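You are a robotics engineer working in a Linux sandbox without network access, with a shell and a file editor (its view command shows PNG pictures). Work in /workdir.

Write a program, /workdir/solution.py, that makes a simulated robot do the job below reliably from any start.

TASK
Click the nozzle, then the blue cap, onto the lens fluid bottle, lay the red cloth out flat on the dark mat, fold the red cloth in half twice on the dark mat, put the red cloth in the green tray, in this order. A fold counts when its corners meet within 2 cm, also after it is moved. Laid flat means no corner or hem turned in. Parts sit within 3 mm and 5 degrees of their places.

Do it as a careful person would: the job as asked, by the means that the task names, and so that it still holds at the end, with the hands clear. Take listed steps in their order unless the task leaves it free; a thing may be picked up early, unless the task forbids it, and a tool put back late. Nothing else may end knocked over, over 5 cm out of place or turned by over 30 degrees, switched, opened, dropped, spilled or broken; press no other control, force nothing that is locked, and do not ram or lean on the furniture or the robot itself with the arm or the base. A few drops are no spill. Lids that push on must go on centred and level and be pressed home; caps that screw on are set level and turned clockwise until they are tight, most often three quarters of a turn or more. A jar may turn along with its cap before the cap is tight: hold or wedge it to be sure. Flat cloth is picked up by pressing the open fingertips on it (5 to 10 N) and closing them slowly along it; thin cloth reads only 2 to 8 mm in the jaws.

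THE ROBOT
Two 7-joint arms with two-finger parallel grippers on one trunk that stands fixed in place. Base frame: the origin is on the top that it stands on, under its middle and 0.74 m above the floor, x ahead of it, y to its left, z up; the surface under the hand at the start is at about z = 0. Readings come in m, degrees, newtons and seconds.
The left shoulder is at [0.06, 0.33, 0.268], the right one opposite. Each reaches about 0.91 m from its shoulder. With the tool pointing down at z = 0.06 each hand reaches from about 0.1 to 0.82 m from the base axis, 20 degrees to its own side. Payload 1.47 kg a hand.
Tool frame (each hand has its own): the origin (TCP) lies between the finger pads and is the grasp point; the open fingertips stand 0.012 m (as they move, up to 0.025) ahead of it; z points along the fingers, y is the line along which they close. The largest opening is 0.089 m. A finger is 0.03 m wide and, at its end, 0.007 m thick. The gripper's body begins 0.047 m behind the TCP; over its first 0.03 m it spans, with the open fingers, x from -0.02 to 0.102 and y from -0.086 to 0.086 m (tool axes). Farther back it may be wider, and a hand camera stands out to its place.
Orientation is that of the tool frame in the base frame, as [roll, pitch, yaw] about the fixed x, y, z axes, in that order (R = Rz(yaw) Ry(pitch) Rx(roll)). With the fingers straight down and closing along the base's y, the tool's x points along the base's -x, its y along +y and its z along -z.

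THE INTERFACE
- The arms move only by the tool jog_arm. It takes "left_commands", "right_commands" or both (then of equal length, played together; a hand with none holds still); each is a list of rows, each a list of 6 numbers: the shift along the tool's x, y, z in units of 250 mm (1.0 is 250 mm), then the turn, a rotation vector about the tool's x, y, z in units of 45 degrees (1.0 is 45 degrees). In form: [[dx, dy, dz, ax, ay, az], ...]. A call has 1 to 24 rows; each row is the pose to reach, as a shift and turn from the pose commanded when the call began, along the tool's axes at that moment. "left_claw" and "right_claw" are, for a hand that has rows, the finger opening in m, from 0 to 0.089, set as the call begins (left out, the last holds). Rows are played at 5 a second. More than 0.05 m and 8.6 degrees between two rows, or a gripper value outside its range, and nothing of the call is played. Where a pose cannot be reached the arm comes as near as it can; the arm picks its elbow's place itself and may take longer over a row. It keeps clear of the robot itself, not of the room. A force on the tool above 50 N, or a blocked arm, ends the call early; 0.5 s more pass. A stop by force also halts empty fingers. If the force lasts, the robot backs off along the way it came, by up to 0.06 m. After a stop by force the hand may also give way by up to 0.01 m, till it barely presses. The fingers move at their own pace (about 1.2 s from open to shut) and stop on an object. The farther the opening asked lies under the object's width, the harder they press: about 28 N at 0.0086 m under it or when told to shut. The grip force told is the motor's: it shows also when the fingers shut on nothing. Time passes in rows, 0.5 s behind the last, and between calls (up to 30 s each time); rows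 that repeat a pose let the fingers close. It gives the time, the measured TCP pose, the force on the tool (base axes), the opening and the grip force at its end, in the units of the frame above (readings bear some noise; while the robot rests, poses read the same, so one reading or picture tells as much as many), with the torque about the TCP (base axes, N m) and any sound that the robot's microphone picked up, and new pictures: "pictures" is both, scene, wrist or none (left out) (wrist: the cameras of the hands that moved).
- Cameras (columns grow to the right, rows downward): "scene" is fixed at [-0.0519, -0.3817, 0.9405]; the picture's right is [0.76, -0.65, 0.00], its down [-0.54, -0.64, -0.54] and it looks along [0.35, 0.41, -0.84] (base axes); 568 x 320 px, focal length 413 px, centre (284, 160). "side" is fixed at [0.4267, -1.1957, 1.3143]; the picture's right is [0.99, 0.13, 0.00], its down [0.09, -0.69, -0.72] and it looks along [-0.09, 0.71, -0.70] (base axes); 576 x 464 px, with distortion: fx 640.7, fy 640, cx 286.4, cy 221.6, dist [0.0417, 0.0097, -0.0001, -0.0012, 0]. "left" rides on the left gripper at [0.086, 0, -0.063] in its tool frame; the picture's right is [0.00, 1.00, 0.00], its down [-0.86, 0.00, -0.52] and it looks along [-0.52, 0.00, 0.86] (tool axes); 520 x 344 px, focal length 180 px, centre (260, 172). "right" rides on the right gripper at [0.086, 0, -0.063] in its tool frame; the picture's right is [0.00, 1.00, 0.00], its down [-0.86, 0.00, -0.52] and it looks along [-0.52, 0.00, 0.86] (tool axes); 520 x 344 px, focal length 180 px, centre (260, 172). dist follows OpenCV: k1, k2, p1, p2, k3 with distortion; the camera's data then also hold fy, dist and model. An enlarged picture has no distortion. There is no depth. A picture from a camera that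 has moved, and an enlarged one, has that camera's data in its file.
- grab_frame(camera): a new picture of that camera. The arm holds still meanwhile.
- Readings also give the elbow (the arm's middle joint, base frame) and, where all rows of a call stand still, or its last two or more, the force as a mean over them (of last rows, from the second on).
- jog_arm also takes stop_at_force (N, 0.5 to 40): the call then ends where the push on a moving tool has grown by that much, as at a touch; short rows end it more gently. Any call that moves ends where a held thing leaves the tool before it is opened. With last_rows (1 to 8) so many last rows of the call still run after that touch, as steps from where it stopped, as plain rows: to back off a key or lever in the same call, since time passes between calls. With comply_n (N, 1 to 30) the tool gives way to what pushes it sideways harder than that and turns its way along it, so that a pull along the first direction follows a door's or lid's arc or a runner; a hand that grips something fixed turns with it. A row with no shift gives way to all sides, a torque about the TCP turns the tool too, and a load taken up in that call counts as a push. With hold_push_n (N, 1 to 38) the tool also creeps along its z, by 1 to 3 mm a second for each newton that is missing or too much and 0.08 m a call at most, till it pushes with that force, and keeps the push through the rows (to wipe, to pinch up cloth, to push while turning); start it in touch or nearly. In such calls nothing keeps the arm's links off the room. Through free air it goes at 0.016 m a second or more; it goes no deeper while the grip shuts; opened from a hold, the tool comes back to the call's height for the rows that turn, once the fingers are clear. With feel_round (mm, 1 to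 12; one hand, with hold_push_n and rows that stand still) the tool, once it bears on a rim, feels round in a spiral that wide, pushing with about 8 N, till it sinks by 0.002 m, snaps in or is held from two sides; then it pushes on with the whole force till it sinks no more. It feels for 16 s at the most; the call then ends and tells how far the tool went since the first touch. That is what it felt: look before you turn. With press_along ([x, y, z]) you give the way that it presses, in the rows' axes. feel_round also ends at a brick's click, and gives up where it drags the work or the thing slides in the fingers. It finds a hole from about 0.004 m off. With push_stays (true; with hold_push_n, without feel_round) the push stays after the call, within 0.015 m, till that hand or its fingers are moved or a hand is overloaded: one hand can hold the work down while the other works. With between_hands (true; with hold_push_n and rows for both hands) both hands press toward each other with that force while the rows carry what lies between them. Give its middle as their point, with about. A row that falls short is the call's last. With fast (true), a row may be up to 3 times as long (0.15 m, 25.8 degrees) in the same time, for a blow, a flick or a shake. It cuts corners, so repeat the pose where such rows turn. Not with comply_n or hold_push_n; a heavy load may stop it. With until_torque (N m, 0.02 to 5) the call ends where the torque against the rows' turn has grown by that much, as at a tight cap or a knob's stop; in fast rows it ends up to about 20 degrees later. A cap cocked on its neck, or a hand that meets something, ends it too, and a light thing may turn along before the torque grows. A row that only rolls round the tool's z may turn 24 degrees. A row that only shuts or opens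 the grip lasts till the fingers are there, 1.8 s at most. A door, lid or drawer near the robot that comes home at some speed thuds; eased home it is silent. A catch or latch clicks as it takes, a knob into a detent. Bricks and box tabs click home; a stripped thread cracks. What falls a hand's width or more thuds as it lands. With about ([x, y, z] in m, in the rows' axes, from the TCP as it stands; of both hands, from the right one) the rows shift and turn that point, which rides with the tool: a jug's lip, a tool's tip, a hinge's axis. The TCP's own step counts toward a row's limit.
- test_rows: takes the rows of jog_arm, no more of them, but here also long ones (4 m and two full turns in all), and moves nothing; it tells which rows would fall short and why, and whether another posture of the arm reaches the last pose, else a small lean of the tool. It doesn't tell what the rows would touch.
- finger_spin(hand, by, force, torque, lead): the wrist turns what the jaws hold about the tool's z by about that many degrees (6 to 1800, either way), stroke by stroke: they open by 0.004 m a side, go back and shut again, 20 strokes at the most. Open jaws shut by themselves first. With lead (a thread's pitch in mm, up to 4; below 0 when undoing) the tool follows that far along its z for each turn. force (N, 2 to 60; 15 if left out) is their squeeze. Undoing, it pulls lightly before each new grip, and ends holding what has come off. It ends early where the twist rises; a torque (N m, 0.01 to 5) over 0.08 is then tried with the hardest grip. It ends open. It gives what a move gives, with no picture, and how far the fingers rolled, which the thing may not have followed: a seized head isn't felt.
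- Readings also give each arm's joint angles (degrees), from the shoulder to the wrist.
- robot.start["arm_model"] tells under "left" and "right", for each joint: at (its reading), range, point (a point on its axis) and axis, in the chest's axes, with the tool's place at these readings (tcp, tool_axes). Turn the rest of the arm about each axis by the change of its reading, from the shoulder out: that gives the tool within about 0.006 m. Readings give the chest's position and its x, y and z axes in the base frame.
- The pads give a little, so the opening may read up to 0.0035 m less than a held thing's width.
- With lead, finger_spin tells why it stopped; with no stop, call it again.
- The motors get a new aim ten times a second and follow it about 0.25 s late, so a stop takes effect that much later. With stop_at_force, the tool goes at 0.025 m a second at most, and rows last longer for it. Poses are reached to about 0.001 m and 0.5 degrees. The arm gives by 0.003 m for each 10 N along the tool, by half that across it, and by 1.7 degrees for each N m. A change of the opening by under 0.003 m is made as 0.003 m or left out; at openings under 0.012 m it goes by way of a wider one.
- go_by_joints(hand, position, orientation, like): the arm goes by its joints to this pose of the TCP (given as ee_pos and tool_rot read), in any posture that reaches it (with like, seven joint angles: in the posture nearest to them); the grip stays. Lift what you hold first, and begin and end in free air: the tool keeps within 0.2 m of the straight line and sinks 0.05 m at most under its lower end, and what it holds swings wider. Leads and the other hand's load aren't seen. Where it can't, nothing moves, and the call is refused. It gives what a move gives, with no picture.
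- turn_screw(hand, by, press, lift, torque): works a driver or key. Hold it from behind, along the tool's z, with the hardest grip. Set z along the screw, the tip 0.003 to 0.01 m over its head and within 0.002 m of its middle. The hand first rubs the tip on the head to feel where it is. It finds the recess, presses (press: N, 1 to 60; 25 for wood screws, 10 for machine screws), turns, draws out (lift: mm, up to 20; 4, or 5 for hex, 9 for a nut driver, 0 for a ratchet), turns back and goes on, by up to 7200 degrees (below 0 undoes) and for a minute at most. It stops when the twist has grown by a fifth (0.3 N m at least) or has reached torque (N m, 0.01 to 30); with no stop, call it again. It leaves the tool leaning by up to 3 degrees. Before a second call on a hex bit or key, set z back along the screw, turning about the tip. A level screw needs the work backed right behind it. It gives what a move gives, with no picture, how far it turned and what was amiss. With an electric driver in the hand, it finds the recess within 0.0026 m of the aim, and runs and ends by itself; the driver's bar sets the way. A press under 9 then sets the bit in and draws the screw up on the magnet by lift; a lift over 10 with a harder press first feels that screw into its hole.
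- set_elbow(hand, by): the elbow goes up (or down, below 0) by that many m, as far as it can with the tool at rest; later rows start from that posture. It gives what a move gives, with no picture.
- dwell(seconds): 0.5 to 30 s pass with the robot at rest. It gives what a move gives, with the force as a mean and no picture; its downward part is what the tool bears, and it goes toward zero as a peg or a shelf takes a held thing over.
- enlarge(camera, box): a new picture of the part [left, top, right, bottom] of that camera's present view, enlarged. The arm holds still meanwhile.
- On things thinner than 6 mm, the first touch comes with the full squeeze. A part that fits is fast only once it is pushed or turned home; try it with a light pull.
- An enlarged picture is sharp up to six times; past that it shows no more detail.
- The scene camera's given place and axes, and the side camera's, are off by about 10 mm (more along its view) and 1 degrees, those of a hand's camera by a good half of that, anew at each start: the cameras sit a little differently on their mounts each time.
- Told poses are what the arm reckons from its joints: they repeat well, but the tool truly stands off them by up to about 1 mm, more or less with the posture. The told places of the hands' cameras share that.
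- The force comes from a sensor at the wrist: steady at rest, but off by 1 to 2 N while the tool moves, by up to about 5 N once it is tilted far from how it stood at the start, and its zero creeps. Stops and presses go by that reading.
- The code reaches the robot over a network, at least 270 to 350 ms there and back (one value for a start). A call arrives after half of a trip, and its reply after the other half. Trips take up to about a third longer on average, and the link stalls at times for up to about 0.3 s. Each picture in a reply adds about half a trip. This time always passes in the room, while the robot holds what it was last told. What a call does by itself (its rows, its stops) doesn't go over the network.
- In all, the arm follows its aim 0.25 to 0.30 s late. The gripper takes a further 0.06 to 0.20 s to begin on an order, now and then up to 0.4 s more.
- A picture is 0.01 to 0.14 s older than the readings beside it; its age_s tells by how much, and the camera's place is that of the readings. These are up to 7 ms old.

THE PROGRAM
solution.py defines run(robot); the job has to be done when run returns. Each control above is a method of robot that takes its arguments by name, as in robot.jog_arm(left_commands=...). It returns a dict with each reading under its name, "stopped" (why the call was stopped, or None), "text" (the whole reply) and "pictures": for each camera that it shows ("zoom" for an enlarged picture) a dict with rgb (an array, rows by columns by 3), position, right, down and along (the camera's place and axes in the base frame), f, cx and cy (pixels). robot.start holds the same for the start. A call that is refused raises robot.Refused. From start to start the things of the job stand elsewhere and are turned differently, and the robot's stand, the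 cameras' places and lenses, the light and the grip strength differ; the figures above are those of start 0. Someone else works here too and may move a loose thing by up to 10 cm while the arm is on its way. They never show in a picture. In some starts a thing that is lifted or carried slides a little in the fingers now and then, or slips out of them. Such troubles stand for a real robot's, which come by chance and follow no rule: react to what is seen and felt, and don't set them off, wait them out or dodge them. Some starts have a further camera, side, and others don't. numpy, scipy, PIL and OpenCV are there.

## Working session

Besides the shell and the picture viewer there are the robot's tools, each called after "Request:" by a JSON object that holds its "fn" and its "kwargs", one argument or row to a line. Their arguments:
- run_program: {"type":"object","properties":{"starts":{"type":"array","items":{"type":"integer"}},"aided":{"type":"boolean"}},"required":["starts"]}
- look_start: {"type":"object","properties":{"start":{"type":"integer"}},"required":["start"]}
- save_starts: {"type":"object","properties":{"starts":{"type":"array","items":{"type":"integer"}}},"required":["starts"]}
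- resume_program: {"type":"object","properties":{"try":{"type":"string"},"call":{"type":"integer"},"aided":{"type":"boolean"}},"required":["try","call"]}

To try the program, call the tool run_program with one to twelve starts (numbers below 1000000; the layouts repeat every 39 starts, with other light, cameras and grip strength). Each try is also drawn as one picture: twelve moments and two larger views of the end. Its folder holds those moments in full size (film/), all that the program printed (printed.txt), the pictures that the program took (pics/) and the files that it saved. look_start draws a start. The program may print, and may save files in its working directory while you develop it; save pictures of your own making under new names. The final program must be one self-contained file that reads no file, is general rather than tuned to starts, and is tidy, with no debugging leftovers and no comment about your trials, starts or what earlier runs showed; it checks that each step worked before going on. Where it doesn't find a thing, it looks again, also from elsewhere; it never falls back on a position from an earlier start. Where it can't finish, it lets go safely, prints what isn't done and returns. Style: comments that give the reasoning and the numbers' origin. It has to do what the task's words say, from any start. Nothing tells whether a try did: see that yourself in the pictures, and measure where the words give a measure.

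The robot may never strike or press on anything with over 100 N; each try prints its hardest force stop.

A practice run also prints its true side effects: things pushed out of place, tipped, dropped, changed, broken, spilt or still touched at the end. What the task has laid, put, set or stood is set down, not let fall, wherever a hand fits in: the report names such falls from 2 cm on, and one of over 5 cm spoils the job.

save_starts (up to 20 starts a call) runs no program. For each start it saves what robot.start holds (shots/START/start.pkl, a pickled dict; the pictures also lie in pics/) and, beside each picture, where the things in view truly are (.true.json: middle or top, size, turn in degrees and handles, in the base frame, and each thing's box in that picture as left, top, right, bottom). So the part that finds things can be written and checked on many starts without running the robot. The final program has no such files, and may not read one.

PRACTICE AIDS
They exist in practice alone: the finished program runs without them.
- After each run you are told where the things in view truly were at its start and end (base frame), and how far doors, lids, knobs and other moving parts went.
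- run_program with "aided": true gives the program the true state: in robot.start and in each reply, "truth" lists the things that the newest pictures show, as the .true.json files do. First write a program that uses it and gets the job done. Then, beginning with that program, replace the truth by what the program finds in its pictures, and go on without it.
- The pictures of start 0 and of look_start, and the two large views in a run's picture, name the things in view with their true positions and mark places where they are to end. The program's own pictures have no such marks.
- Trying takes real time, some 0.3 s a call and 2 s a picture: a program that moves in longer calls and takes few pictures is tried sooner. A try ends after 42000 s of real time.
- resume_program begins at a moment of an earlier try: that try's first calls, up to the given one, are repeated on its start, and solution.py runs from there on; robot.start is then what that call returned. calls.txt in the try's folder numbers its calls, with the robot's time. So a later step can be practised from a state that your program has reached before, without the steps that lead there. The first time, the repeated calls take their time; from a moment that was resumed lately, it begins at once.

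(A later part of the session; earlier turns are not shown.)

```bash
cd /workdir && cat dev/flatten.py
```

```text
PATIENCE = 3000     # seconds of the robot's time after which no new attempt on the cloth is begun


def grips_at(shape, tip, toward):
    """Places to pinch a tip, each with the azimuth of the ridge that the jaws will raise; the best first."""
    arms = sorted(tip.arms, key=lambda arm: -arm @ toward)
    if tip.square or (shape.layered and 72 < tip.angle < 108):
        # A square corner is taken just inside one hem, best with the ridge along the line that will be
        # pulled taut; a tab stays under the outer finger, which later draws the ridge out again.
        grips = [(tip.xy + along * (0.013 + tip.turned_in) + across * 0.031, azimuth(-along))
                 for along, across in (arms, arms[::-1])]
        grips = [grip for grip in grips if shape.depth(grip[0]) > 0.007]
        if grips:
            return grips
    # Otherwise go in toward the bulk of the cloth nearby: a crease made close to a corner stays as a dog-ear.
    cloth = shape.plan.place(np.argwhere(shape.mask)[::5, ::-1])
    inward = unit(cloth[np.linalg.norm(cloth - tip.xy, axis=1) < 0.06].mean(axis=0) - tip.xy)
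    if tip.angle > 140:
        return [(tip.xy + inward * 0.031, azimuth(inward) + 90 + turn) for turn in (0, 30, -30)]
    return [(tip.xy + inward * 0.045, azimuth(-inward) + turn) for turn in (0, 35, -35)]


def pair_worth(shape, a, b):
    """How well two tips promise to open the cloth. Best are the two ends of one hem."""
    length, worth = dist(a.xy, b.xy), 0.0
    for tip, other in ((a, b), (b, a)):
        aside = np.degrees(np.arccos(np.clip(max(arm @ unit(other.xy - tip.xy) for arm in tip.arms), -1, 1)))
        worth += tip.chance * np.interp(aside, (12, 35), (2.0, 1.0))
    # Tips farther apart than a hem is long would fold the cloth to a triangle.
    return worth + np.interp(length, (0.15, 0.27, 0.305, 0.33), (0.0, 1.0, 1.0, -0.5 if shape.area < 0.4 * SIDE ** 2 else -2.5))


def hem_pairs(shape, corner):
    """(worth, corner, point) for points part of the way along a corner's two hems.

    Hung from such a pair, the cloth lets the corner's other hem fall straight, which brings out the next corner.
    """
    for way, length in itertools.product((1, -1), (0.17, 0.2, 0.145)):
        along = shape.follow(corner, way)
        beyond = along[np.linalg.norm(shape.line[along] - corner.xy, axis=1) > length]
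        if len(beyond):
            point = Tip(shape, beyond[0])
            point.angle, point.chance = 180, 0.0
            point.k = "h"  #DEV
            # Of a heap, hardly any other tip is what it seems.
            yield 2 * corner.chance + 8 * min(shape.straight_run(corner, way), 0.15) - 3 * abs(length - 0.17) \
                + (0.7 if shape.area < 0.4 * SIDE ** 2 else -0.4), corner, point


def tip_pairs(shape):
    """(worth, tip, tip) for all ways to take up a cloth that isn't open yet."""
    pairs = [(pair_worth(shape, a, b), a, b) for a, b in itertools.combinations(shape.tips, 2)]
    return pairs + [pair for tip in shape.tips if tip.chance > 0.4 for pair in hem_pairs(shape, tip)]


def side_pairs(shape, avoid):
    """(worth, corner, corner) for the four sides of an open cloth. The side toward `avoid` had better hang free."""
    tips = [shape.corner_tip(k) for k in range(4)]
    return [(5 + a.chance + b.chance - (a.turned_in > 0) - (b.turned_in > 0) - unit(a.xy + b.xy - 2 * shape.middle) @ avoid, a, b)
            for a, b in zip(tips, np.roll(tips, -1))]


class Flattener(ClothWork):
    """Lays the cloth out flat on the mat."""

    def __init__(self, bench):
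        super().__init__(bench)
        self.random = np.random.default_rng(0)
        self.begin()
        # The flat cloth is to lie as far right as tray and bottle allow, for the right arm's reach.
        mat = self.room.mat
        for y in np.arange(max(mat.middle[1] - 0.06, 0.10), mat.middle[1] + 0.08, 0.01):
            sheet = Rectangle((0.41, y), 0, (SIDE + 0.08, SIDE))
            hem = np.linspace(*sheet.corners()[2:], 9)
            if self.room.tray.outside(hem).min() > 0.04 and sheet.outside(self.room.things["bottle"]) > 0.07:
                break
        self.place = sheet.middle

    def begin(self):
        self.areas, self.missed = [], []        # the areas that led to a hang, and where a pinch came up empty
        self.chanciness = 0.0                   # grows with every hang, so that no choice is repeated for ever
        self.rehung = 0                         # how often the open cloth has been hung anew with this face up
        self.forget_lie()

    def forget_lie(self):
        """Drop what is known about the way the cloth lies now."""
        self.last_held, self.held_side, self.turned = [], np.zeros(2), False
        self.swept, self.swept_ears, self.pulls = [], [], 0

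    def lay_flat(self, loose):
        """Spread the cloth by its best corners until it lies open, then sweep out what is left.

        After a fold that failed, `loose` tells where the cloth's own corners lie.
        """
        self.begin()
        for count in itertools.count():
            if self.bench.reading["time"] > PATIENCE:
                raise Failed("the cloth would not lie flat")
            shape = self.view(tag="flat")
            try:
                if count == 0 and loose and shape.area < 0.6 * SIDE ** 2:
                    self.unfold(shape, loose)
                elif not self.lies_open(shape):
                    self.open_up(shape)
                elif not self.touch_up(shape, 0.0001 * np.clip(count - 12, 0, 20)):
                    return shape
            except Setback as setback:
                print("Trying again:", setback)

    def lies_open(self, shape):
        # Turned over, the cloth has the strip that was held lying on its top, and is that much shorter.
        area, side = (0.64, 0.18) if self.turned else (0.78, 0.21)
        return shape.area > area * SIDE ** 2 and shape.sides.min() > side and shape.missing.max() < 0.06

    def unfold(self, shape, loose):
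        """Lift a strip by the top layer at its two loose corners, or a packet at its one."""
        shape.layered = True
        for tip in shape.tips:
            tip.chance = np.exp(-min(dist(tip.xy, xy) for xy in loose) / 0.06)
        self.hang_anew(shape, tip_pairs(shape) if len(loose) == 2 else [])

    def open_up(self, shape):
        """Hang a cloth that lies in folds from its most promising tips."""
        area = shape.area / SIDE ** 2
        stuck = any(area < before + 0.03 for before in self.areas[-1:])
        self.areas.append(area)
        self.rehung = 0
        if area < 0.6 and len(self.areas) > 3 and max(self.areas[-3:]) < max(self.areas[:-3]) + 0.03:
            # Three times in vain: the hands keep taking several layers at once. Hung from one layer, the others drop.
            shape.layered, self.areas = True, []
            return self.hang_anew(shape, [])
        # The same two tips again would only bring the same result.
        self.hang_anew(shape, [(worth - 2.0 * (stuck and self.was_held(a.xy) and self.was_held(b.xy)), a, b)
                               for worth, a, b in tip_pairs(shape)])

    def was_held(self, xy):
        return any(dist(xy, held) < 0.07 for held in self.last_held)

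    def touch_up(self, shape, slack):
        """Do the one thing that the open cloth needs most. False if it lies flat already.

        Creases add up with handling and shorten the cloth, so its measures may fall short by some slack.
        """
        on_mat = self.room.mat.outside(shape.line).max() < 0 < self.room.tray.outside(shape.line).min() - 0.005
        faults, turn_over = self.faults(shape, 0.02), False
        LOG("FAULTS", [(round(1000 * f[0]), f[1], f[2]) for f in faults if f[0] > 0.008], "angles", shape.angles.round(), "on mat", on_mat, "rehung", self.rehung)  #DEV
        # A large flap falls open when the cloth hangs; a small one has set, and is swept open if it lies on top.
        if on_mat and (self.turned or self.rehung or max(self.faults(shape, 0.16))[0] < 0.028):
            if self.sweep_ear(shape):
                return True
            if not self.turned and not shape.ears.any():
                if self.sweep_worst(shape, faults):
                    return True
                # Creases shorten a lane a little, but a turned hem costs 15 mm and 5 % of the area.
                if max(faults)[0] < 0.015 + slack:
                    self.pulls += 1
                    if self.pulls <= 3 and self.square_up(shape):
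                        return True
                    if shape.diagonals.min() > DIAGONAL - 0.01 - slack and shape.hems.min() > SIDE - 0.01 - slack \
                            and shape.area > (SIDE - 0.0007 - slack) ** 2:
                        return False
            # What has hung free and been swept, and is still there, is folded under: it has to come to the top.
            has_set = any(not self.was_held(corner) for corner in shape.corners[shape.ears & (shape.angles > 119)])
            turn_over = not self.turned and (has_set or self.rehung >= 2 and (shape.ears.any() or max(faults)[0] > 0.012))
        self.rehung, self.areas = 0 if turn_over else self.rehung + 1, []
        self.hang_anew(shape, side_pairs(shape, self.held_side * (3.0 if self.turned else 0.4)), turn_over)
        return True

    def hang_anew(self, shape, pairs, turn_over=False):
        """Spread the cloth by two tips, or if no two can be had, fetch it by one."""
        for poses, path, way in itertools.islice(self.plan_spread(shape, pairs, turn_over), 4):
            if self.feasible(poses, path):
                return self.spread(poses, path, way, shape.layered, turn_over)
        self.fetch(shape)

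    def feasible(self, poses, path):
        """Bring the hands over their grips, and ask the robot whether it could go on from there."""
        try:
            self.hover(poses)
        except Setback:
            return False
        return self.bench.can_go({hand: [poses[hand]] + steps for hand, steps in by_hand(path).items()})

    def fetch(self, shape):
        """Lift the cloth by one tip, so that it unfolds by its weight, and draw it out on the mat."""
        options = []
        for tip in shape.tips:
            worth = tip.chance + 0.2 * self.random.random()
            for xy, ridge in grips_at(shape, tip, tip.arms[0])[:2]:
                for hand in HANDS:
                    for yaw in (ridge, ridge + 180):
                        pose = astride(hand, xy, yaw)
                        # In the end the cloth trails behind the hand as it lay, with the same face up.
                        last = pose.yaw + wrap(azimuth(-self.DRAW[hand]) - azimuth(tip.inward))
                        twist = abs(last - arm_azimuth(hand, self.place))
                        if self.grip_room({hand: pose}) > 0:
                            cost = np.linalg.norm(pose.lean) / 30 + max(twist - 100, 0) / 200 + arm_radius(hand, xy)
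                            options.append((worth - cost - 30 * strain({hand: pose}), hand, pose, last))
        if not options:
            raise Failed("the cloth shows no tip to take it by")
        _, hand, pose, last = max(options, key=lambda option: option[0])
        mark(self, [pose.xy], "fetch " + hand[0]); LOG("FETCH", hand)  #DEV
        self.hover({hand: pose})
        if self.pinch({hand: pose}, shape.layered):
            self.forget_lie()
            self.draw_out(hand, last)
        else:
            self.withdraw([hand])

    DRAW = {"left": heading(80), "right": heading(-80)}     # each hand draws toward its own side

    def draw_out(self, hand, yaw):
        """Carry the cloth, hanging from one hand, to the other side of the mat and draw it back across."""
        bench, way = self.bench, self.DRAW[hand]
        held = bench.aim[hand].but(lean=(0, 0))
        yaw = np.clip(yaw, *(arm_azimuth(hand, self.place) + np.array([-125, 125])))
        middle = self.room.mat.middle
        ends = [Pose(self.place + way * 0.15 + (-0.05, 0.03 + aside), 0.03, yaw) for aside in np.arange(0, 0.08, 0.01)]
        end = max(ends, key=lambda end: min(self.room.margin({hand: within_reach(hand, end.but(xy=end.xy + way * 0.02))}), 0.008)).xy
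        start = end - way * 0.335
        start[1] = np.clip(start[1], middle[1] - 0.13, bench.parking["left"].xy[1] - 0.22)
        # Hanging by a corner the cloth is 0.41 m long; from 0.54 m it clears the bottle.
        high = [held.but(z=0.25), held.but(z=0.54), Pose((held.xy + start) / 2, 0.54, (held.yaw + yaw) / 2),
                Pose(start, 0.48, yaw)]
        self.carry([{hand: pose} for pose in high], rest=5)
        low = [Pose(start + way * 0.01, 0.40, yaw)] + [Pose(end + way * run, z, yaw) for run, z in ((-0.025, 0.07), (0.005, 0.045), (0, 0.03))]
        self.carry([{hand: pose} for pose in low], speed=0.15)
        self.unpinch([hand], way)
        self.room.things["cloth"] = self.place

    def plan_spread(self, shape, offers, turn_over):
        """Grips on pairs of tips that the two hands can take, with the way to carry them; the most promising first."""
        pairs = []
        for worth, a, b in offers:
            missed = sum(min(dist(xy, a.xy), dist(xy, b.xy)) < 0.05 for xy in self.missed)
            # The arms are cramped where they draw the cloth toward the robot.
            cramped = shape.area > 0.5 * SIDE ** 2 and unit(2 * shape.middle - a.xy - b.xy)[0] > 0.4 and not turn_over
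            if dist(a.xy, b.xy) > 0.12 and worth > 0:
                pairs.append((worth + self.chanciness * self.random.random() - missed - 0.7 * cramped, a, b))
        self.chanciness = min(self.chanciness + 0.1, 0.5)
        for _, a, b in sorted(pairs, key=lambda pair: -pair[0])[:12]:
            ways = [*self.ways_to_hang(shape, a, b, turn_over), *self.ways_to_hang(shape, b, a, turn_over)]
            if ways:
                LOG("PAIR", a.k, b.k, round(dist(a.xy, b.xy), 2), "worth %.2f" % _, "over", turn_over)  #DEV
                yield max(ways, key=lambda option: option[0])[1:]

    def stances(self, shape, hand, tip, toward):
        """(cost, pose) for the ways in which a hand can stand on a tip."""
        for rank, (xy, ridge) in enumerate(grips_at(shape, tip, toward)):
            for flip, lean in itertools.product((0, 180), (0, 12)):
                # Hands that stand close have to lean away from each other.
                pose = astride(hand, xy, ridge + flip, heading(ridge) * lean * np.sign(heading(ridge) @ toward))
                if self.grip_room({hand: pose}) > 0.002:
                    yield rank / 200 + flip / 90000 + np.linalg.norm(pose.lean) / 1500, pose

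    def ways_to_hang(self, shape, left, right, turn_over):
        """Workable ways (score, grips, path, direction of the lay) for these tips in these hands."""
        line = unit(left.xy - right.xy)
        if abs(wrap(90 - azimuth(line))) > 115:
            return
        stances = itertools.product(self.stances(shape, "left", left, -line), self.stances(shape, "right", right, line))
        grips = ((a + b, dict(zip(HANDS, poses))) for (a, b), poses in
                 sorted((tuple(zip(*pair)) for pair in stances), key=lambda pair: sum(pair[0])))
        for cost, poses in itertools.islice((grip for grip in grips if self.grip_room(grip[1]) > 0.002), 6):
            # Drawn on the way that it already trails, the cloth keeps the same face up.
            middle, turn = midpoint(poses), wrap(90 - bearing(poses))
            way = 1 if ((middle - shape.middle) @ heading(-turn) > -0.02) != turn_over else -1
            hang = np.array([0.225 if way > 0 else self.room.mat.middle[0] + 0.18, self.place[1]])
            # Off the mat the cloth goes up first, to pass over the bottle.
            shares = np.linspace(0, 1, 7) ** (1 if self.room.mat.outside(shape.middle) < 0 else 2.2)
            slack = np.clip(width(poses) - 0.2, 0, 0.02)
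            path = [carried(upright(poses), middle + (hang - middle) * t, z, turn * t, -slack)
                    for t, z in zip(shares, (0.14, 0.25, 0.36, 0.38, 0.38, 0.38, 0.38))]
            # Near the end of its range a wrist stops turning along, and the cloth twists instead.
            twist = 0.0
            for step, share in zip(path, shares):
                for hand, limits in (("left", (-150, 140)), ("right", (-105, 190))):
                    free, middle_yaw = step[hand].yaw, arm_azimuth(hand, step[hand].xy)
                    yaw = free + (np.clip(free, *limits) - free) * min(1, 3 * share)
                    step[hand].yaw = np.clip(yaw, middle_yaw - 163, middle_yaw + 163)
                    twist = max(twist, abs(step[hand].yaw - free))
            steps = [poses] + [eased(step) for step in path]
            halfway = [{hand: a[hand].toward(b[hand], 0.5) for hand in HANDS} for a, b in zip(steps, steps[1:])]
            room = min(self.path_room(path), *(self.room.margin(step) + 0.005 for step in halfway))
            if room > 0.002:
                room = min(room, 0.01) + min(self.path_room(self.lay_path(path[-1], way, self.place[1])[-1:]), 0) / 2
                yield room + way / 300 - (abs(turn) + 10 * twist) / 30000 - cost, poses, path, way

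    @staticmethod
    def lay_path(poses, way, y):
        """Steps that draw the hanging cloth down; the last is where the hands end after letting go.

        Its lower hem hangs 0.275 m under the hands and first skims the mat, which uncurls it. Drawing
        it 0.035 m farther than it is long pulls it straight. The hands land moving a little
        backward, so that the tab beyond the jaws is not tucked under.
        """
        steps = ((0.0, 0.285), (0.08, 0.258), (0.16, 0.2), (0.225, 0.12), (0.285, 0.045), (0.282, 0.03), (0.305, 0.03))
        return [carried(upright(poses), np.array([midpoint(poses)[0] + way * run, y]), z) for run, z in steps]

    def pull_taut(self):
        """Part the hands until the cloth between them pulls with 2 N, then ease off."""
        bench = self.bench
        poses = dict(bench.aim)
        middle, z = midpoint(poses), poses["left"].z
        # Grips on opposite corners are 0.35 m apart; a pull along that line would skew the weave.
        bench.move(carried(poses, middle, z, wider=0.34 - width(poses)), speed=0.025, stop_at_force=2)
        return carried(poses, middle, z, wider=width(bench.aim) - 0.005 - width(poses))

    def spread(self, poses, path, way, layered, turn_over):
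        """Hang the cloth from two tips, pull them apart and draw it down flat across the mat."""
        bench = self.bench
        mark(self, [p.xy for p in poses.values()], "way %d" % way); LOG("WAY", way)  #DEV
        held = self.pinch(poses, layered)
        self.missed = [] if len(held) == 2 else self.missed + [poses[hand].xy for hand in HANDS if hand not in held]
        if len(held) < 2:
            return self.unpinch(HANDS)
        self.forget_lie()
        self.carry(path)
        taut = self.pull_taut()
        held = self.holding(HANDS)
        LOG("TAUT %.3f" % width(taut), held)  #DEV
        if len(held) < 2:
            for hand in HANDS:
                if hand not in held:
                    bench.park(hand)
            for hand in held:
                self.draw_out(hand, bench.aim[hand].yaw)
            return
        bench.move(taut, rest=5)
        lays = [self.lay_path(taut, way, self.place[1] + aside) for aside in np.arange(0, 0.09, 0.01)]
        lay = max(lays, key=lambda lay: min(self.path_room(lay[3:]), 0.008))
        # The arms cut corners, so they rest before they turn back.
        self.carry(lay[:-2], speed=0.15, rest=1)
        self.carry(lay[-2:-1], speed=0.06)
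        self.last_held, self.held_side, self.turned = [pose.xy for pose in lay[-1].values()], np.array([way, 0.0]), turn_over
        self.unpinch(HANDS, self.held_side)
        self.room.things["cloth"] = midpoint(lay[-1]) - self.held_side * 0.13

    @staticmethod
    def faults(shape, inset):
        """(shortfall, side, share) for the lanes along the middle and so far inside both hems, toward each side."""
        return [(SIDE - np.ptp(shape.span(*shape.lane(side, share))), side, share)
                for side in range(4) for share in (inset, 0.5, 1 - inset)]

    def sweep_ear(self, shape):
        """Sweep once along a hem and out over a dog-ear. True if anything was done."""
        for k in np.flatnonzero(shape.ears):
            corner = shape.corners[k]
            under_strip = self.turned and (corner - shape.middle) @ self.held_side > 0
            if under_strip or any(dist(corner, xy) < 0.06 for xy in self.swept_ears):
                continue
            self.swept_ears.append(corner)
            # The hands work best side by side.
            lanes = sorted((shape.lane(k, 0.06), shape.lane(k - 1, 0.94)), key=lambda lane: abs(lane[1][0] - lane[0][0]))
            if self.sweep_lane(shape, *lanes[0], 1.5 * shape.missing[k]):
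                return True
        return False

    def sweep_worst(self, shape, faults):
        """Sweep along the lane that falls shortest, unless that has proved of no use. True if anything was done."""
        options, swept = [], self.swept
        for shortfall, side, share in faults:
            start, end = shape.lane(side, share)
            # The fault lies at the end where the outline falls back, or else where the shading is uneven.
            cut = dist(start, end) - shape.span(start, end)[1]
            start, end = shape.lane(side, np.clip(share, 0.06, 0.94))
            way = unit(end - start)
            rough = shape.roughness(end - way * 0.08, end - way * 0.006)
            in_vain = [was for xy, along, was in swept if was < shortfall + 0.004
                       and dist(xy, end) < 0.06 and (along @ way > 0.7 or shortfall > 0.014)]
            if shortfall > 0.008 and not in_vain and sum(was < shortfall + 0.004 for _, _, was in swept[-2:]) < 2:
                options.append((shortfall + 2 * cut + rough / 50 + 0.004 * way @ self.held_side, shortfall, start, end))
        for _, shortfall, start, end in sorted(options, key=lambda option: -option[0]) if len(swept) < 6 else []:
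            if self.sweep_lane(shape, start, end, shortfall):
                swept.append((end, unit(end - start), shortfall))
                return True
        return False

    def sweep_lane(self, shape, start, end, shortfall):
        """Sweep out a lane's far end, with both hands or else with one. False if there is no room for either."""
        way, length = unit(end - start), dist(start, end)
        # The finger starts behind the free edge of anything that is folded back, as far as the
        # 0.125 m between the hands allow, and runs out past the hem.
        pin = np.clip(length - 0.2, 0.022, 0.045)
        begin = max(length - shortfall - 0.035, pin + 0.125)
        return self.sweep(*(start + way * run for run in (pin, begin, min(SIDE + 0.012, length + 0.07))), shape.middle) \
            or self.smooth(end - way * (min(shortfall, 0.03) + 0.025), way)

    def smooth(self, start, way):
        """Press the shut fingers on the cloth and open them: the rear one holds it, the front one sweeps."""
        bench, opening, options = self.bench, 0.069, []
        for hand, turn in itertools.product(HANDS, (90, -90)):
            first = astride(hand, start, azimuth(way) + turn)
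            last = first.but(xy=first.xy + way * opening / 2)
            room = min(self.grip_room({hand: first}), self.grip_room({hand: last}))
            options.append((min(room, 0.015) - strain({hand: first}) - (room < 0), room, hand, first, last))
        _, room, hand, first, last = max(options, key=lambda option: option[0])
        LOG("SMOOTH room %.3f" % room, hand, start, way)  #DEV
        if room < 0:
            return False
        mark(self, [start, start + way * opening], "smooth")  #DEV
        self.hover({hand: first})
        self.set_on({hand: first}, 0.012)
        bench.stay([hand], 2, hold_push_n=5)
        # The fingertips draw back as they part; in steps, the push keeps up with that.
        for share in (0.4, 0.7, 1.0):
            bench.move({hand: first.toward(last, share).but(z=bench.aim[hand].z)},
                       speed=0.035, rest=1, hold_push_n=5, claw=share * opening)
        self.withdraw([hand])
        return True

    def sweep(self, pin, start, end, middle):
        """Hold the cloth down with one hand and slide the other's fingertips over it. False if they can't."""
        bench, way, options = self.bench, unit(end - start), []
        inward = left_of(way) * np.sign(left_of(way) @ (middle - pin))
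        # The arms don't cross.
        hands = [hand for hand, side in zip(HANDS, (1, -1)) if side * (end - pin)[1] > -0.08]
        for hand, (inset, back) in itertools.product(hands, ((0.0, 0), (0.0, 14), (0.03, 14))):
            # The hand that holds may lean back toward its shoulder, out of the other arm's way.
            held = heading(arm_azimuth(OTHER[hand], pin)) * back
            for lean, side, turn in np.ndindex(3, 2, 4):
                poses = {hand: by_fingertips(hand, start, azimuth(way) + 90 + 180 * side, way * 12 * lean),
                         OTHER[hand]: by_fingertips(OTHER[hand], pin + inward * inset, azimuth(way) + 90 * turn, held)}
                last = within_reach(hand, poses[hand].but(xy=poses[hand].xy + end - start))
                room = min(self.grip_room(poses), self.grip_room({**poses, hand: last}))
                options.append((min(room, 0.015) - strain(poses) - inset / 3 - (room < 0), room, hand, poses, last))
        _, room, hand, poses, last = max(options, key=lambda option: option[0])
        LOG("SWEEP room %.3f" % room, hand, start, end)  #DEV
        if room < 0:
            return False
        mark(self, [start, end], "sweep")  #DEV
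        self.hover(poses)
        self.set_on(poses, 0.012)
        bench.stay([OTHER[hand]], 3, hold_push_n=8)
        bench.stay([hand], 2, hold_push_n=3)
        bench.move({hand: last.but(z=bench.aim[hand].z)}, speed=0.04, rest=1, hold_push_n=3)
        # A finger that drags much harder than it presses has caught in a wrinkle, and would lift the cloth.
        if -bench.force(hand)[:2] @ way > 5:
            LOG("SNAG", bench.force(hand))  #DEV
            bench.shift([hand], -way * 0.015, 0.003, speed=0.05)
            bench.stay(HANDS, 2, claw=0.025)
        self.withdraw(HANDS)
        return True

    def square_up(self, shape):
        """Pull the shorter diagonal out: a woven cloth keeps a skew, which would part the folded corners."""
        diagonals = shape.diagonals
        LOG("SKEW", diagonals)  #DEV
        if np.ptp(diagonals) < 0.007 and diagonals.min() > DIAGONAL - 0.008:
            return False
        ends = shape.corners[int(np.argmin(diagonals))::2]
        for a, b in (ends, ends[::-1]):
            way = unit(b - a)
            if self.sweep(a + way * 0.04, b - way * 0.04, b + way * (np.ptp(diagonals) / 2 + 0.006 - 0.04), shape.middle):
                return True
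        return False
```

```bash
cd /workdir && cat dev/r33.py dev/res2.py dev/hooks.py dev/clothsee.py
```

```text
RESUME='051_start10'
def fixed(w,tag,P,cam='scene',zoom=3):
    pic=snap(w.bench,cam,P,zoom); PEEK[0]+=1; cv2.imwrite(f'p_{PEEK[0]:03d}_{tag}.jpg',pic['rgb'][:,:,::-1])
def st(fo,tag,pk=False):
    b=fo.bench; offsets(fo,tag,heading(bearing(b.aim)-90))
    if pk: fixed(fo,tag,np.array([*midpoint(b.aim),0.1]))
BITE={h:np.zeros(3) for h in HANDS}
def rigid(poses,middle,height,turn=0,slope=0,tilt=0):
    tips={h:p.p+FINGERTIP*p.R[:,2] for h,p in poses.items()}
    for t in tips.values(): t[2]=0
    mid=(tips['left']+tips['right'])/2; a=bearing(poses)
    R=Rotation.from_euler('z',turn,degrees=True)*Rotation.from_rotvec([*heading(a)*tilt,0],degrees=True)*Rotation.from_rotvec([*heading(a-90)*slope,0],degrees=True); R=R.as_matrix(); out={}
    for h,p in poses.items():
        d,sd,rot=BITE[h]; M=R@Rotation.from_rotvec([*heading(a-90)*rot,0],degrees=True).as_matrix()@p.R
        out[h]=Pose.from_matrix(np.array([*middle,height])+R@(tips[h]-mid+[*heading(a)*sd,-d])-FINGERTIP*M[:,2],M,p.yaw+turn)
    return out
def lag(fo,tag):
    b=fo.bench; C=corners(b); a=bearing(b.aim); R=Rotation.from_rotvec([*heading(a-90)*fo.slope,0],degrees=True); u,dn=R.apply([*heading(a),0]),R.apply([0,0,-1]); D=np.array([C[0]-C[1],C[3]-C[2],C[1]-C[2]])*1000
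    tip=b.aim['right'].p+FINGERTIP*b.aim['right'].R[:,2]; o=((C[1]+C[2])/2-tip)*1000
    LOG('ST %-12s down %3.0f %3.0f in %3.0f %3.0f | f-b down %3.0f in %3.0f flare %3.0f | outer at %4.0f %4.0f w %.0f %.0f'%(tag,*(D[:2]@dn),*(D[:2]@u),D[2]@dn,D[2]@u,D[2,:2]@heading(a-90),o@dn,o@u,b.opening('left')*1e4,b.opening('right')*1e4))
def experiment(fo,closed,s):
    b=fo.bench; shape=fo.view(tag='strip'); line=fo.strip_line; fo.strip_line=lambda sh,c: line(sh,c,s.get('share',0.5))
    room,poses=fo.strip_grips(shape,closed,s.get('inset',0.015)); fo.e=heading(bearing(poses)-90)
    poses['left']=poses['left'].but(xy=poses['left'].xy+heading(bearing(poses))*s.get('out',0))
    ORDER[2]=sorted(range(4),key=lambda k:((shape.C[k,:2]-midpoint(poses))@fo.e<0,shape.C[k,2])); sort_corners(fo,shape,poses)
    fo.hover(poses); op=s.get('op',0.045); F=s.get('F',7); G=poses
    if s.get('alone'): G={'left':poses['left']}; BITE['right'][0]=-0.04; b.move({'right':poses['right'].but(z=0.08),'left':poses['left'].but(z=0.05)})
    fo.set_on(G,op)
    if s.get('seq'):
        for h in s['seq']: h={'l':'left','r':'right'}[h]; b.stay([h],3,hold_push_n=F); fo.draw_in({h:G[h]},F,3,op); b.stay([h],claw=0.0)
        b.shift(HANDS,up=0.02,speed=0.1,rest=1)
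    else: b.stay(G,3,hold_push_n=F); fo.draw_in(G,F,3,op); fo.shut(G)
    mid=midpoint(upright(poses)); fo.slope=s.get('slope',45); HN={'l':'left','r':'right'}
    def go(steps,**k):
        b.move(by_hand(steps),**k); x=fo.shortfall(eased(steps[-1])); r=min(fo.room.margin(eased(x)) for x in steps)
        if x>0.002 or r<0: LOG('ST short %.0f room %.0f'%(1000*x,1000*r))
    now=lambda: rigid(poses,mid,s.get('h',0.19),0,fo.slope)
    go([rigid(poses,mid,(0.003 if s.get('alone') else 0.025)+0.06*np.sin(np.radians(min(fo.slope,45)*t)),0,min(fo.slope,45)*t) for t in (0.5,1)]+[now()],speed=0.1,turn=25,rest=2); lag(fo,'up')
    if b.opening('left')<0.0006: return
    for w in s['do'].split():
        if w[0]=='S': fo.slope=float(w[1:]); go([now()],turn=30,rest=3); lag(fo,w)
        elif w[1]=='o': b.stay([HN[w[0]]],3,claw=float(w[2:])/1000); lag(fo,w)
        elif w[1]=='c': b.stay([HN[w[0]]],2,claw=0.0); lag(fo,w)
        elif w[1]=='p': peek(fo,w,HN[w[0]])
        elif w[1] in 'dsr': BITE[HN[w[0]]]['dsr'.index(w[1])]+=float(w[2:])/(1 if w[1]=='r' else 1000); go([now()],speed=0.06,rest=1)
        elif w[0]=='J':
            P=now(); d=float(w[2:])/1000*(np.array([0,0,1.]) if w[1]=='z' else P['right'].R[:,2] if w[1]=='t' else np.array([*fo.e,0])); Q={h:p.but(xy=p.p+d,z=p.z+d[2]) for h,p in P.items()}
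            b.play({h:[Q[h],P[h]]*3+[P[h]]*2 for h in HANDS},fast=True); lag(fo,w)
        elif w=='FX': fixed(fo,'fx',np.array([*mid,0.1]))
        elif w=='LAY':
            ridge,end,tilt=30,np.array([0.3812,0.0767]),s.get('tilt',40); way=heading(ridge-90); turn=wrap(ridge-bearing(poses))
            d=max(v[0] for v in BITE.values()); L=((0.235,0.165),(0.225,0.13),(0.16,0.11),(0.065,0.042+d*0.5),(0.022,0.015+d*0.77))
            go([rigid(poses,mid+(end-way*0.235-mid)*t,0.18,turn*t) for t in np.linspace(0,1,5)]+[rigid(poses,end-way*L[0][0],L[0][1],turn,0,tilt)],speed=0.12,turn=35,rest=3)
            lay=[rigid(poses,end-way*a,h,turn,0,tilt) for a,h in L[1:]]; go(lay,speed=0.12,turn=30,rest=1)
            brush={h:p.but(xy=p.xy+way*0.04,z=p.z+0.004) for h,p in lay[-1].items()}
            b.stay(HANDS,2,claw=0.022); b.move(by_hand([brush,carried(brush,midpoint(brush),0.09)]),speed=0.08); st(fo,'released')
import glob,os,re
def resume(robot):
    run='/workdir/runs/'+RESUME; log=open(run+'/log.txt').read()
    b=Bench(Spy(robot)); r=b.room
    l=[l for l in log.split('\n') if l.startswith('CALIB')][-1]; b.mounts=eval(l[l.index('{'):],{'array':np.array}); mid=np.array(re.findall(r'\[([^\]]*)\]',l)[0].split(),float); r.mat=Rectangle(mid,0,(.45,.5))
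    l=[l for l in log.split('\n') if l.startswith('TRAY')][0]; r.tray=Rectangle(np.array(re.findall(r'\[([^\]]*)\]',l)[0].split(),float),float(l.split(']')[1].split()[0]),(.222,.222))
    b.note(b.robot.grab_frame(camera='scene')); T=b.robot.truth; s=int(run.split('start')[-1])%39
    for f in glob.glob(f'/workdir/shots/{s}/pics/*.true.json'):
        for q in json.load(open(f))['things']: T.setdefault(q['name'],q)
    r.things['bottle']=np.array(T['lens fluid bottle']['centre'][:2]); r.things['cloth']=np.array(T['red cloth']['centre'][:2])
    b.parking['left']=Pose((0.26,max(0.48,mid[1]+0.36)),0.28,10); V.seed=0
    f=[l for l in log.split('\n') if l.startswith('FOLD1')]
    return b,heading(float(f[0].split()[1])-90)
def pop():
    L=[l for l in open('/workdir/queue.txt') if l.strip()]; open('/workdir/queue.txt','w').writelines(L[1:]); return eval('dict(%s)'%L[0]),L[0].strip()
def run(robot):
    b,closed=resume(robot); spec,text=pop(); LOG('SPEC',text); print(text); fo=Folder(b)
    try: experiment(fo,closed,spec)
    except Exception: LOG("EXC", traceback.format_exc()); print("BUG")
    finish(b)
# dev hooks (work with and without truth)
class Var:
    def __init__(s): s.rng=np.random.default_rng(0); s.now={}; s.k={}
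    def pick(s,name,opts):
        v=opts[int(s.rng.integers(len(opts)))]; s.now[name]=v; LOG('PICK',name,v); return v
    def turn(s,name,opts):
        k=s.k[name]=s.k.get(name,s.seed)+1; s.now[name]=opts[k%len(opts)]; LOG('PICK',name,s.now[name]); OUT.append('<%s>'%'ABCDEFGH'[k%len(opts)]); return s.now[name]
V=Var(); DATA=[]; COUNT=[0]; OUT=[]; ORDER=[None,0,None]; PEEK=[0]; LASTFLAT=[0]
def spread_of(C): return max(dist(a,b) for a in C for b in C)
def aided(b): return 'red cloth' in b.robot.truth
def skip_assembly(b):
    V.seed=SEEDS.get(variant(b.robot),variant(b.robot)); V.rng=np.random.default_rng(variant(b.robot)); LOG('VARIANT',variant(b.robot))
    if ASSEMBLE or not aided(b): return False
    b.room.things['bottle']=np.array(b.robot.truth['lens fluid bottle']['centre'][:2]); return True
def again(b): return aided(b) and b.reading['time']<AGAIN_UNTIL
def finish(b): pickle.dump(DATA,open('data.pkl','wb')); print(*OUT,'t%.0f'%b.reading['time'])
def result(w,sh,tag):
    if tag=='flat': OUT.append('| flat%d'%(COUNT[0]-LASTFLAT[0])); LOG('STAGE flat'); return
    LASTFLAT[0]=COUNT[0]; ok=sh.is_strip() if tag=='strip' else sh.is_strip(0.004) if tag=='again' else sh.is_packet(); sp=-1
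    if aided(w.bench): D=sorted(dist(sh.C[i],sh.C[j]) for i in range(4) for j in range(i)); sp=1000*(D[1] if tag in('strip','again') else D[-1])
    LOG('STAGE',tag,'spread %.0f'%sp,ok,'box',(sh.box*1000).round(1),'miss %.1f'%(1000*sh.missing.max())); OUT.append('%s%.0f%s'%(tag[0].upper(),sp,'' if ok else '!'))
def label(w,sh,pic,hand,tag):
    b=w.bench; COUNT[0]+=1; t=b.robot.truth.get('red cloth') or dict(own_corners=np.zeros((4,3)),lies_open=0,top_z=0); C=np.array(t['own_corners'])
    for tip in sh.tips:
        d=np.linalg.norm(C[:,:2]-tip.xy,axis=1); tip.k=int(np.argmin(d)) if d.min()<0.011 else None
    LOG('LOOK',COUNT[0],tag,'call',b.robot.n,'t',b.reading['time'],'area %.3f'%(sh.area/SIDE**2),'open',t['lies_open'],'top',t['top_z'],'sides',(sh.sides*1000).round(),'miss',(sh.missing*1000).round(),'d',[round(dist(C[i],C[j])*1000) for i,j in ((0,1),(1,2),(2,3),(3,0),(0,2),(1,3))],[(tp.k,round(tp.angle)) for tp in sh.tips],'hems',(sh.hems*1000).round())
    DATA.append(dict(tag=tag,n=COUNT[0],pic=pic.data,mount=b.mounts[hand],truth=t,mid=sh.middle))
    im=np.ascontiguousarray(np.clip(sh.plan.rgb,0,255).astype(np.uint8)[::-1,:,::-1]); w=V; w.im=im; w.plan=sh.plan; w.name=f'v_{COUNT[0]:02d}{tag}.jpg'; sh.C=C
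    for q in C: x,y=sh.plan.cell(q[:2]).astype(int); cv2.circle(im,(x,len(im)-1-y),3,(0,255,255),-1)
    cv2.putText(im,'%.2f'%(t['lies_open'] or sh.area/.296**2),(420,40),0,1.1,(255,255,255),2); cv2.imwrite(w.name,im)
    if tag=='flat' and b.reading['time']>UNTIL: raise Failed('time')
def mark(w,pts,note=''):
    w=V
    for p in pts: x,y=w.plan.cell(p).astype(int); cv2.circle(w.im,(x,len(w.im)-1-y),8,(255,255,0),2)
    cv2.putText(w.im,note,(10,505),0,1.1,(255,255,255),2); cv2.imwrite(w.name,w.im)
def sort_corners(w,sh,poses):
    if not aided(w.bench): return
    u=heading(bearing(poses)); e=-left_of(u); C=sh.C[:,:2]-midpoint(poses)
    if width(poses)>0.2: ORDER[0]=ORDER[2]=sorted(range(4),key=lambda k:(C[k]@u<0,C[k]@e<0)); ORDER[1]=1   # frontL backL frontR backR
    else: bottom=(ORDER[2][0],ORDER[2][2]); ORDER[0]=sorted(range(4),key=lambda k:(C[k]@e<0,(k not in bottom)==(C[k]@e>0))); ORDER[1]=2
    LOG('OFF before',ORDER[1],'e',(C[ORDER[0]]@e*1000).round().astype(int).tolist(),'u',(C[ORDER[0]]@u*1000).round().astype(int).tolist())
def offsets(w,tag,way):
    b=w.bench
    if not aided(b): return
    b.note(b.robot.grab_frame(camera='scene')); t=b.robot.truth['red cloth']; C=np.array(t['own_corners'])[ORDER[0]]; P=C[:,:2]-(b.aim['right'].xy if tag[0]=='c' else midpoint(b.aim))
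    sp=spread_of(C) if ORDER[1]==2 else max(dist(C[0],C[1]),dist(C[2],C[3]))
    LOG('OFF',tag,ORDER[1],'e',(P@way*1000).round().astype(int).tolist(),'u',(P@left_of(way)*1000).round().astype(int).tolist(),'z',(C[:,2]*1000).round().astype(int).tolist(),'top',t['top_z'],'spread',round(sp*1000))
def peek(w,tag,hand='right'):
    b=w.bench
    if not aided(b): return
    pic=b.picture(hand); pose=b.measured(hand)
    box=pose.p+np.array(list(itertools.product((0.015,),(-0.055,0.055),(-0.012,0.075))))@pose.R.T
    z=b.close_up(hand,pic,box,0); PEEK[0]+=1; cv2.imwrite(f'p_{PEEK[0]:03d}_{tag}.jpg',z.rgb[:,:,::-1])
    DATA.append(dict(tag='peek_'+tag,n=PEEK[0],pic=z.data,mount=b.mounts[hand],truth=b.robot.truth['red cloth'],pose=(pose.p,pose.R)))
SEEDS={}; ASSEMBLE=False; AGAIN_UNTIL=0; UNTIL=1e9

LAYS={'A':((0.235,0.165,0),(0.225,0.135,0),(0.16,0.115,0),(0.065,0.03,1),(0.022,0.003,1)),
      'B':((0.235,0.165,1),(0.225,0.13,1),(0.16,0.11,1),(0.065,0.03,1),(0.022,0.003,1)),
      'C':((0.235,0.165,1.6),(0.225,0.125,1.6),(0.16,0.105,1.6),(0.065,0.03,1.35),(0.022,0.003,1)),
      'D':((0.26,0.165,1),(0.25,0.128,1),(0.15,0.118,1),(0.065,0.03,1),(0.022,0.003,1)),
      'E':((0.235,0.165,0),(0.225,0.135,0),(0.16,0.12,0),(0.145,0.11,1.6),(0.065,0.03,1.35),(0.022,0.003,1))}
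TRIALS=''; V.now['lay']='B'
def lay_variant(th):
    L=LAYS['A' if th<0.01 else V.now['lay']]; return [(a,h+th*(k>=len(L)-2),t) for k,(a,h,t) in enumerate(L)]
def trial_lays(fo,poses,ridge,end,th,tilt,hang0):
    b=fo.bench
    if not (TRIALS and aided(b) and ORDER[1]==2): return hang0
    way=heading(ridge-90); keep=V.now['lay']; fo.carry(hang0,speed=0.1,turn=25,rest=2); k=V.seed%len(TRIALS)
    for name in TRIALS[k:]+TRIALS[:k]:
        V.now['lay']=name; hang,lay,brush=fo.fold_path(poses,ridge,end,th,tilt); room=fo.path_room(lay)
        if room<0 or not b.can_go(by_hand(lay)): LOG('LAY',name,'no room %.3f'%room); continue
        fo.carry(lay[:1],speed=0.1,turn=25,rest=3); offsets(fo,'h'+name,way); fo.carry(lay[1:],speed=0.12,turn=30,rest=1); offsets(fo,'l'+name,way)
        fo.carry([carried(hang[-1],end-way*0.05,0.11),carried(hang[-1],end-way*0.08,0.20),hang[-1]],speed=0.12,turn=30,rest=2)
    V.now['lay']=keep; return hang0[-1:]
def probe_data(fo,shape,depths):
    b=fo.bench
    for corner in fo.loose:
        d=unit(corner-shape.middle); k=int(np.argmin(np.linalg.norm(shape.corners-corner,axis=1)))
        e,u=unit(shape.corners[k]-shape.corners[k-1]),unit(shape.corners[k]-shape.corners[(k+1)%4]); d=unit(e+u)
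        near=shape.line[np.linalg.norm(shape.line-corner,axis=1)<0.06]; tip=np.linalg.solve(np.array([e,u]),[(near@e).max(),(near@u).max()])
        C=sorted(shape.C,key=lambda q:dist(q[:2],tip))[:4//len(fo.loose)]
        opts=[]
        for hand,flip in itertools.product(HANDS,(90,-90)):
            P=[by_fingertips(hand,tip-d*(c/1414-0.007),azimuth(d)+flip) for c in depths]
            opts.append((min(min(fo.grip_room({hand:p}) for p in P),0.01)-10*strain({hand:P[0]}),hand,P))
        room,hand,P=max(opts,key=lambda o:o[0])
        if room<-0.003: LOG('PROBE no room'); continue
        fo.hover({hand:P[0]}); b.move({hand:P[0].but(z=0.045)},claw=0.0,rest=3); out=[]
        for c,p in zip(depths,P):
            b.move({hand:p.but(z=0.04)},speed=0.08,rest=1); b.touch(hand,p); r=[c]
            for F in (0,3,8):
                b.stay([hand],4,**(dict(hold_push_n=F) if F else {})); r+=[float(round(b.measured(hand).z*1000,1)),float(round(b.force(hand)[2],1))]
            out.append(tuple(r)); b.shift([hand],up=0.016,speed=0.08)
        LOG('PROBE',hand,'lean',P[0].lean.round(),'in',[(round(1000*(tip-q[:2])@e),round(1000*(tip-q[:2])@u)) for q in C],'z',out); fo.withdraw([hand])
def redo(b): return False
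def corners(b): b.note(b.robot.grab_frame(camera='scene')); return np.array(b.robot.truth['red cloth']['own_corners'])[ORDER[0]]

SIDE = 0.29     # the cloth is a square of this side
DIAGONAL = SIDE * np.sqrt(2)


class Tip:
    """A point where the cloth's outline turns outward sharply."""

    def __init__(self, shape, index):
        line, count = shape.line, len(shape.line)
        self.index = index
        fits = []
        for way in (1, -1):
            arm = line[(index + way * np.arange(3, 15)) % count]
            middle = arm.mean(axis=0)
            axis = np.linalg.svd(arm - middle)[2][0]
            fits.append((middle, axis * np.sign(axis @ (arm[-1] - arm[0]))))
        (p, a), (q, b) = fits
        self.arms = (a, b)
        self.angle = float(np.degrees(np.arccos(np.clip(a @ b, -1, 1))))
        self.inward = unit(a + b + 0.01 * left_of(a - b))
        self.xy = line[index]
        apex = p + a * np.linalg.lstsq(np.c_[a, -b], q - p, rcond=None)[0][0]
        if dist(apex, self.xy) < 0.005:
            self.xy = apex
        # The odds of a true corner lying flat fall with the sheen and with the angle's distance from
        # a right one (a logistic fit on tips whose kind was known).
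        odds = np.exp(-2.7 - min(abs(self.angle - 88), 40) / 19) / (self.sheen(shape) + 0.005)
        self.chance = odds / (1 + odds)
        self.square = 72 < self.angle < 108 and self.chance > 0.3
        self.turned_in = 0.0    # how much of each hem is folded away, if this is a dog-eared corner

    def sheen(self, shape):
        """How pale the rim is near the tip: a fold shines where it turns down, a hem doesn't."""
        near = (self.index + np.arange(-14, 15)) % len(shape.line)
        inward = np.array([unit(left_of(shape.line[(k + 2) % len(shape.line)] - shape.line[k - 2])) for k in near])
        # Cuts across the outline, from 4 mm outside to 10 mm inside.
        rgb = shape.plan.sample(shape.line[near, None] + np.linspace(-0.004, 0.01, 15)[:, None] * inward[:, None]) + 1
        pale = rgb[..., 1:].mean(axis=-1)
        rim = pale[:, 3:10].max(axis=1) - np.maximum(pale[:, 0], pale[:, -3:].mean(axis=1))
        body = (pale / rgb[..., 0])[:, 7:]
        return np.maximum(rim, 0).mean() / np.median(rgb[:, -4:, 0]) + np.clip(body - np.percentile(body, 20), 0, 1).mean()


class Shape:
    """The cloth as one picture shows it from above."""

    def __init__(self, plan, mask):
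        self.plan, self.mask = plan, mask
        self.area = mask.sum() * plan.step ** 2
        self.middle = plan.place(np.argwhere(mask).mean(axis=0)[::-1])
        raw = ndimage.gaussian_filter1d(plan.place(outline(mask)), 1.2, axis=0, mode="wrap")
        if cv2.contourArea(raw.astype(np.float32), oriented=True) < 0:
            raw = raw[::-1]
        raw = np.vstack([raw, raw[:1]])
        run = np.r_[0, np.cumsum(np.linalg.norm(np.diff(raw, axis=0), axis=1))]
        # The outline runs counterclockwise with a point every 2 mm.
        self.line = np.stack([np.interp(np.arange(0, run[-1], 0.002), run, raw[:, k]) for k in (0, 1)], axis=1)
        ahead, behind = np.roll(self.line, -7, axis=0) - self.line, self.line - np.roll(self.line, 7, axis=0)
        turn = np.degrees(np.arctan2(behind[:, 0] * ahead[:, 1] - behind[:, 1] * ahead[:, 0],
                                     np.sum(behind * ahead, axis=1)))
        peaks = (turn > 35) & (turn == ndimage.maximum_filter1d(turn, 15, mode="wrap"))
        self.tips = [Tip(self, index) for index in np.flatnonzero(peaks)]
        self.whole = not (cv2.dilate(mask.astype(np.uint8), disc(4)) & ~plan.seen).any()
        self.corners = self.fit_corners()
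        self.sides = np.linalg.norm(np.roll(self.corners, -1, axis=0) - self.corners, axis=1)
        self.missing = np.array([-self.depth(corner) for corner in self.corners])
        # A dog-ear cuts 10 mm or more off its corner and blunts it to about 128 degrees; wavy hems alone stay under 116.
        self.angles = np.array([self.corner_angle(corner) for corner in self.corners])
        self.ears = (self.angles > 116) & (self.missing > 0.008)
        outermost = self.line[np.argmax(self.line @ (self.corners - self.middle).T, axis=0)]
        self.diagonals = np.linalg.norm(outermost[:2] - outermost[2:], axis=1)
        self.hems = np.linalg.norm(np.roll(outermost, -1, axis=0) - outermost, axis=1)
        self.box = np.sort(Rectangle.around(self.line).size)
        # Whether the cloth lies folded: here only if it is, roughly, a strip.
        self.layered = 0.11 < self.box[0] < 0.19 and 0.25 < self.box[1] < 0.33 and self.area > 0.8 * self.box.prod()

    def fit_corners(self):
        """Counterclockwise corners of the four straight lines that follow the outline best."""
        box = Rectangle.around(self.line).corners()
        corners = box
        for _ in range(2):
            along = np.roll(corners, -1, axis=0) - corners
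            length = np.maximum(np.linalg.norm(along, axis=1), 1e-6)
            offset = self.line[:, None] - corners
            share = np.sum(offset * along, axis=2) / length ** 2
            away = np.abs(offset[..., 0] * along[:, 1] - offset[..., 1] * along[:, 0]) / length
            fits = []
            for side in range(4):
                points = self.line[(away.argmin(axis=1) == side) & (np.abs(share[:, side] - 0.5) < 0.4)]
                if len(points) < 10:
                    return box
                fits.append(cv2.fitLine((points * 1000).astype(np.float32), cv2.DIST_HUBER, 1.0, 0.01, 0.01)[:, 0])
            corners = np.array([(a[2:] + a[:2] * np.linalg.lstsq(np.c_[a[:2], -b[:2]], b[2:] - a[2:], rcond=None)[0][0])
                                for a, b in zip(np.roll(fits, 1, axis=0), fits)], float) / 1000
            if np.abs(corners - box).max() > 0.05:
                return box
        return corners

    def corner_angle(self, corner):
        """The sharpest angle that the outline makes near a corner, over 24 mm to either side."""
        ahead, behind = np.roll(self.line, -12, axis=0) - self.line, np.roll(self.line, 12, axis=0) - self.line
        angles = np.degrees(np.arctan2(ahead[:, 0] * behind[:, 1] - ahead[:, 1] * behind[:, 0], np.sum(ahead * behind, axis=1)))
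        away = np.linalg.norm(self.line - corner, axis=1)
        return float(np.min(angles[away < away.min() + 0.03] % 360))

    def corner_tip(self, k):
        """A corner of the open cloth as a tip; one that is turned in is put where it should be."""
        tip = Tip(self, np.argmin(np.linalg.norm(self.line - self.corners[k], axis=1)))
        tip.k = "c%d" % k  #DEV
        if not tip.square or self.ears[k]:
            tip.angle, tip.square, tip.chance = 90.0, True, min(tip.chance, 0.3)
            tip.arms = tuple(unit(self.corners[(k + step) % 4] - self.corners[k]) for step in (1, -1))
        if self.ears[k]:
            tip.xy, tip.turned_in = self.corners[k], min(self.missing[k] * np.sqrt(2), 0.045)
        return tip

    def is_strip(self, slack=0.0):
        """Whether the cloth is folded once, neatly. Corners 2 cm apart make the strip 1 cm wider or longer."""
        return 0.143 < self.box[0] < 0.1545 + slack and 0.29 - 2 * slack < self.box[1] < 0.3065 + slack

    def is_packet(self):
        """Whether the cloth is folded twice, neatly. A layer that is 2 cm off sticks out or leaves a corner bare."""
        return 0.1465 < self.box[0] and self.box[1] < 0.157 and self.missing.max() < 0.0085

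    def follow(self, tip, way):
        """Indices of the outline's points from a tip on, counterclockwise (way 1) or clockwise (-1)."""
        return (tip.index + way * np.arange(150)) % len(self.line)

    def straight_run(self, tip, way):
        """How far from a tip the outline stays within 8 mm of a straight line."""
        points = self.line[self.follow(tip, way)] - tip.xy
        bent = (k for k in range(10, 150) if np.abs(points[:k] @ left_of(unit(points[k]))).max() > 0.008)
        return float(np.linalg.norm(points[next(bent, -1)]))

    def lane(self, side, share):
        """The ends of a line right across the cloth, from the opposite side to a place along this one."""
        a, b, c, d = np.roll(self.corners, -side, axis=0)
        return d + (c - d) * share, a + (b - a) * share

    def span(self, start, end):
        """How far from `start` toward `end` the cloth begins and ends, in a band 4 mm wide."""
        way, offsets = unit(end - start), self.line - start
        runs = (offsets @ way)[np.abs(offsets @ left_of(way)) < 0.002]
        return (runs.min(), runs.max()) if len(runs) else (0.0, 0.0)

    def roughness(self, start, end):
        """How much the cloth's shading varies along a line; ridges and loose hems raise it."""
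        light = np.log(self.plan.sample(np.linspace(start, end, 30)[None])[0, :, 0] + 5)
        return float(np.abs(np.diff(ndimage.gaussian_filter1d(light, 1))).sum())

    def depth(self, xy):
        """How far inside the outline a point lies (below 0: outside)."""
        return cv2.pointPolygonTest((self.line * 1000).astype(np.float32), tuple(np.asarray(xy) * 1000.0), True) / 1000


def find_cloth(picture, mat, around, reach, step=0.001, z=0.002):
    """The largest red patch near a place, or None. Other clothes lie left of the mat and don't count."""
    plan = Plan(picture, np.asarray(around) - reach, np.asarray(around) + reach, step, z)
    rgb = cv2.GaussianBlur(plan.rgb, (0, 0), 0.7)
    red = redness(rgb) * plan.seen
    patches = blobs(cv2.morphologyEx((red > 0.2).astype(np.uint8), cv2.MORPH_OPEN, disc(2)))
    core = next((patch for patch in itertools.islice(patches, 3)
                 if np.all(plan.place(np.argwhere(patch).mean(axis=0)[::-1]) < mat.middle + 0.28)), None)
    if core is None or core.sum() * step ** 2 < 0.004:
        return None
    mask = red > 0.5 * np.median(red[core])
    # Where the cloth slopes away from the camera it shines pale pink, while the table is yellowish.
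    r, g, b = np.moveaxis(rgb, -1, 0)
    pink = (r - g - np.abs(g - b) > 0.06 * r) & (g > 1.2 * np.median(g[core])) & plan.seen
    mask |= pink & (ndimage.distance_transform_edt(~mask) * step < 0.008)
    mask = cv2.morphologyEx(mask.astype(np.uint8), cv2.MORPH_CLOSE, disc(2))
    return Shape(plan, ndimage.binary_fill_holes(next(m for m in blobs(mask) if (m & core).any())))
```

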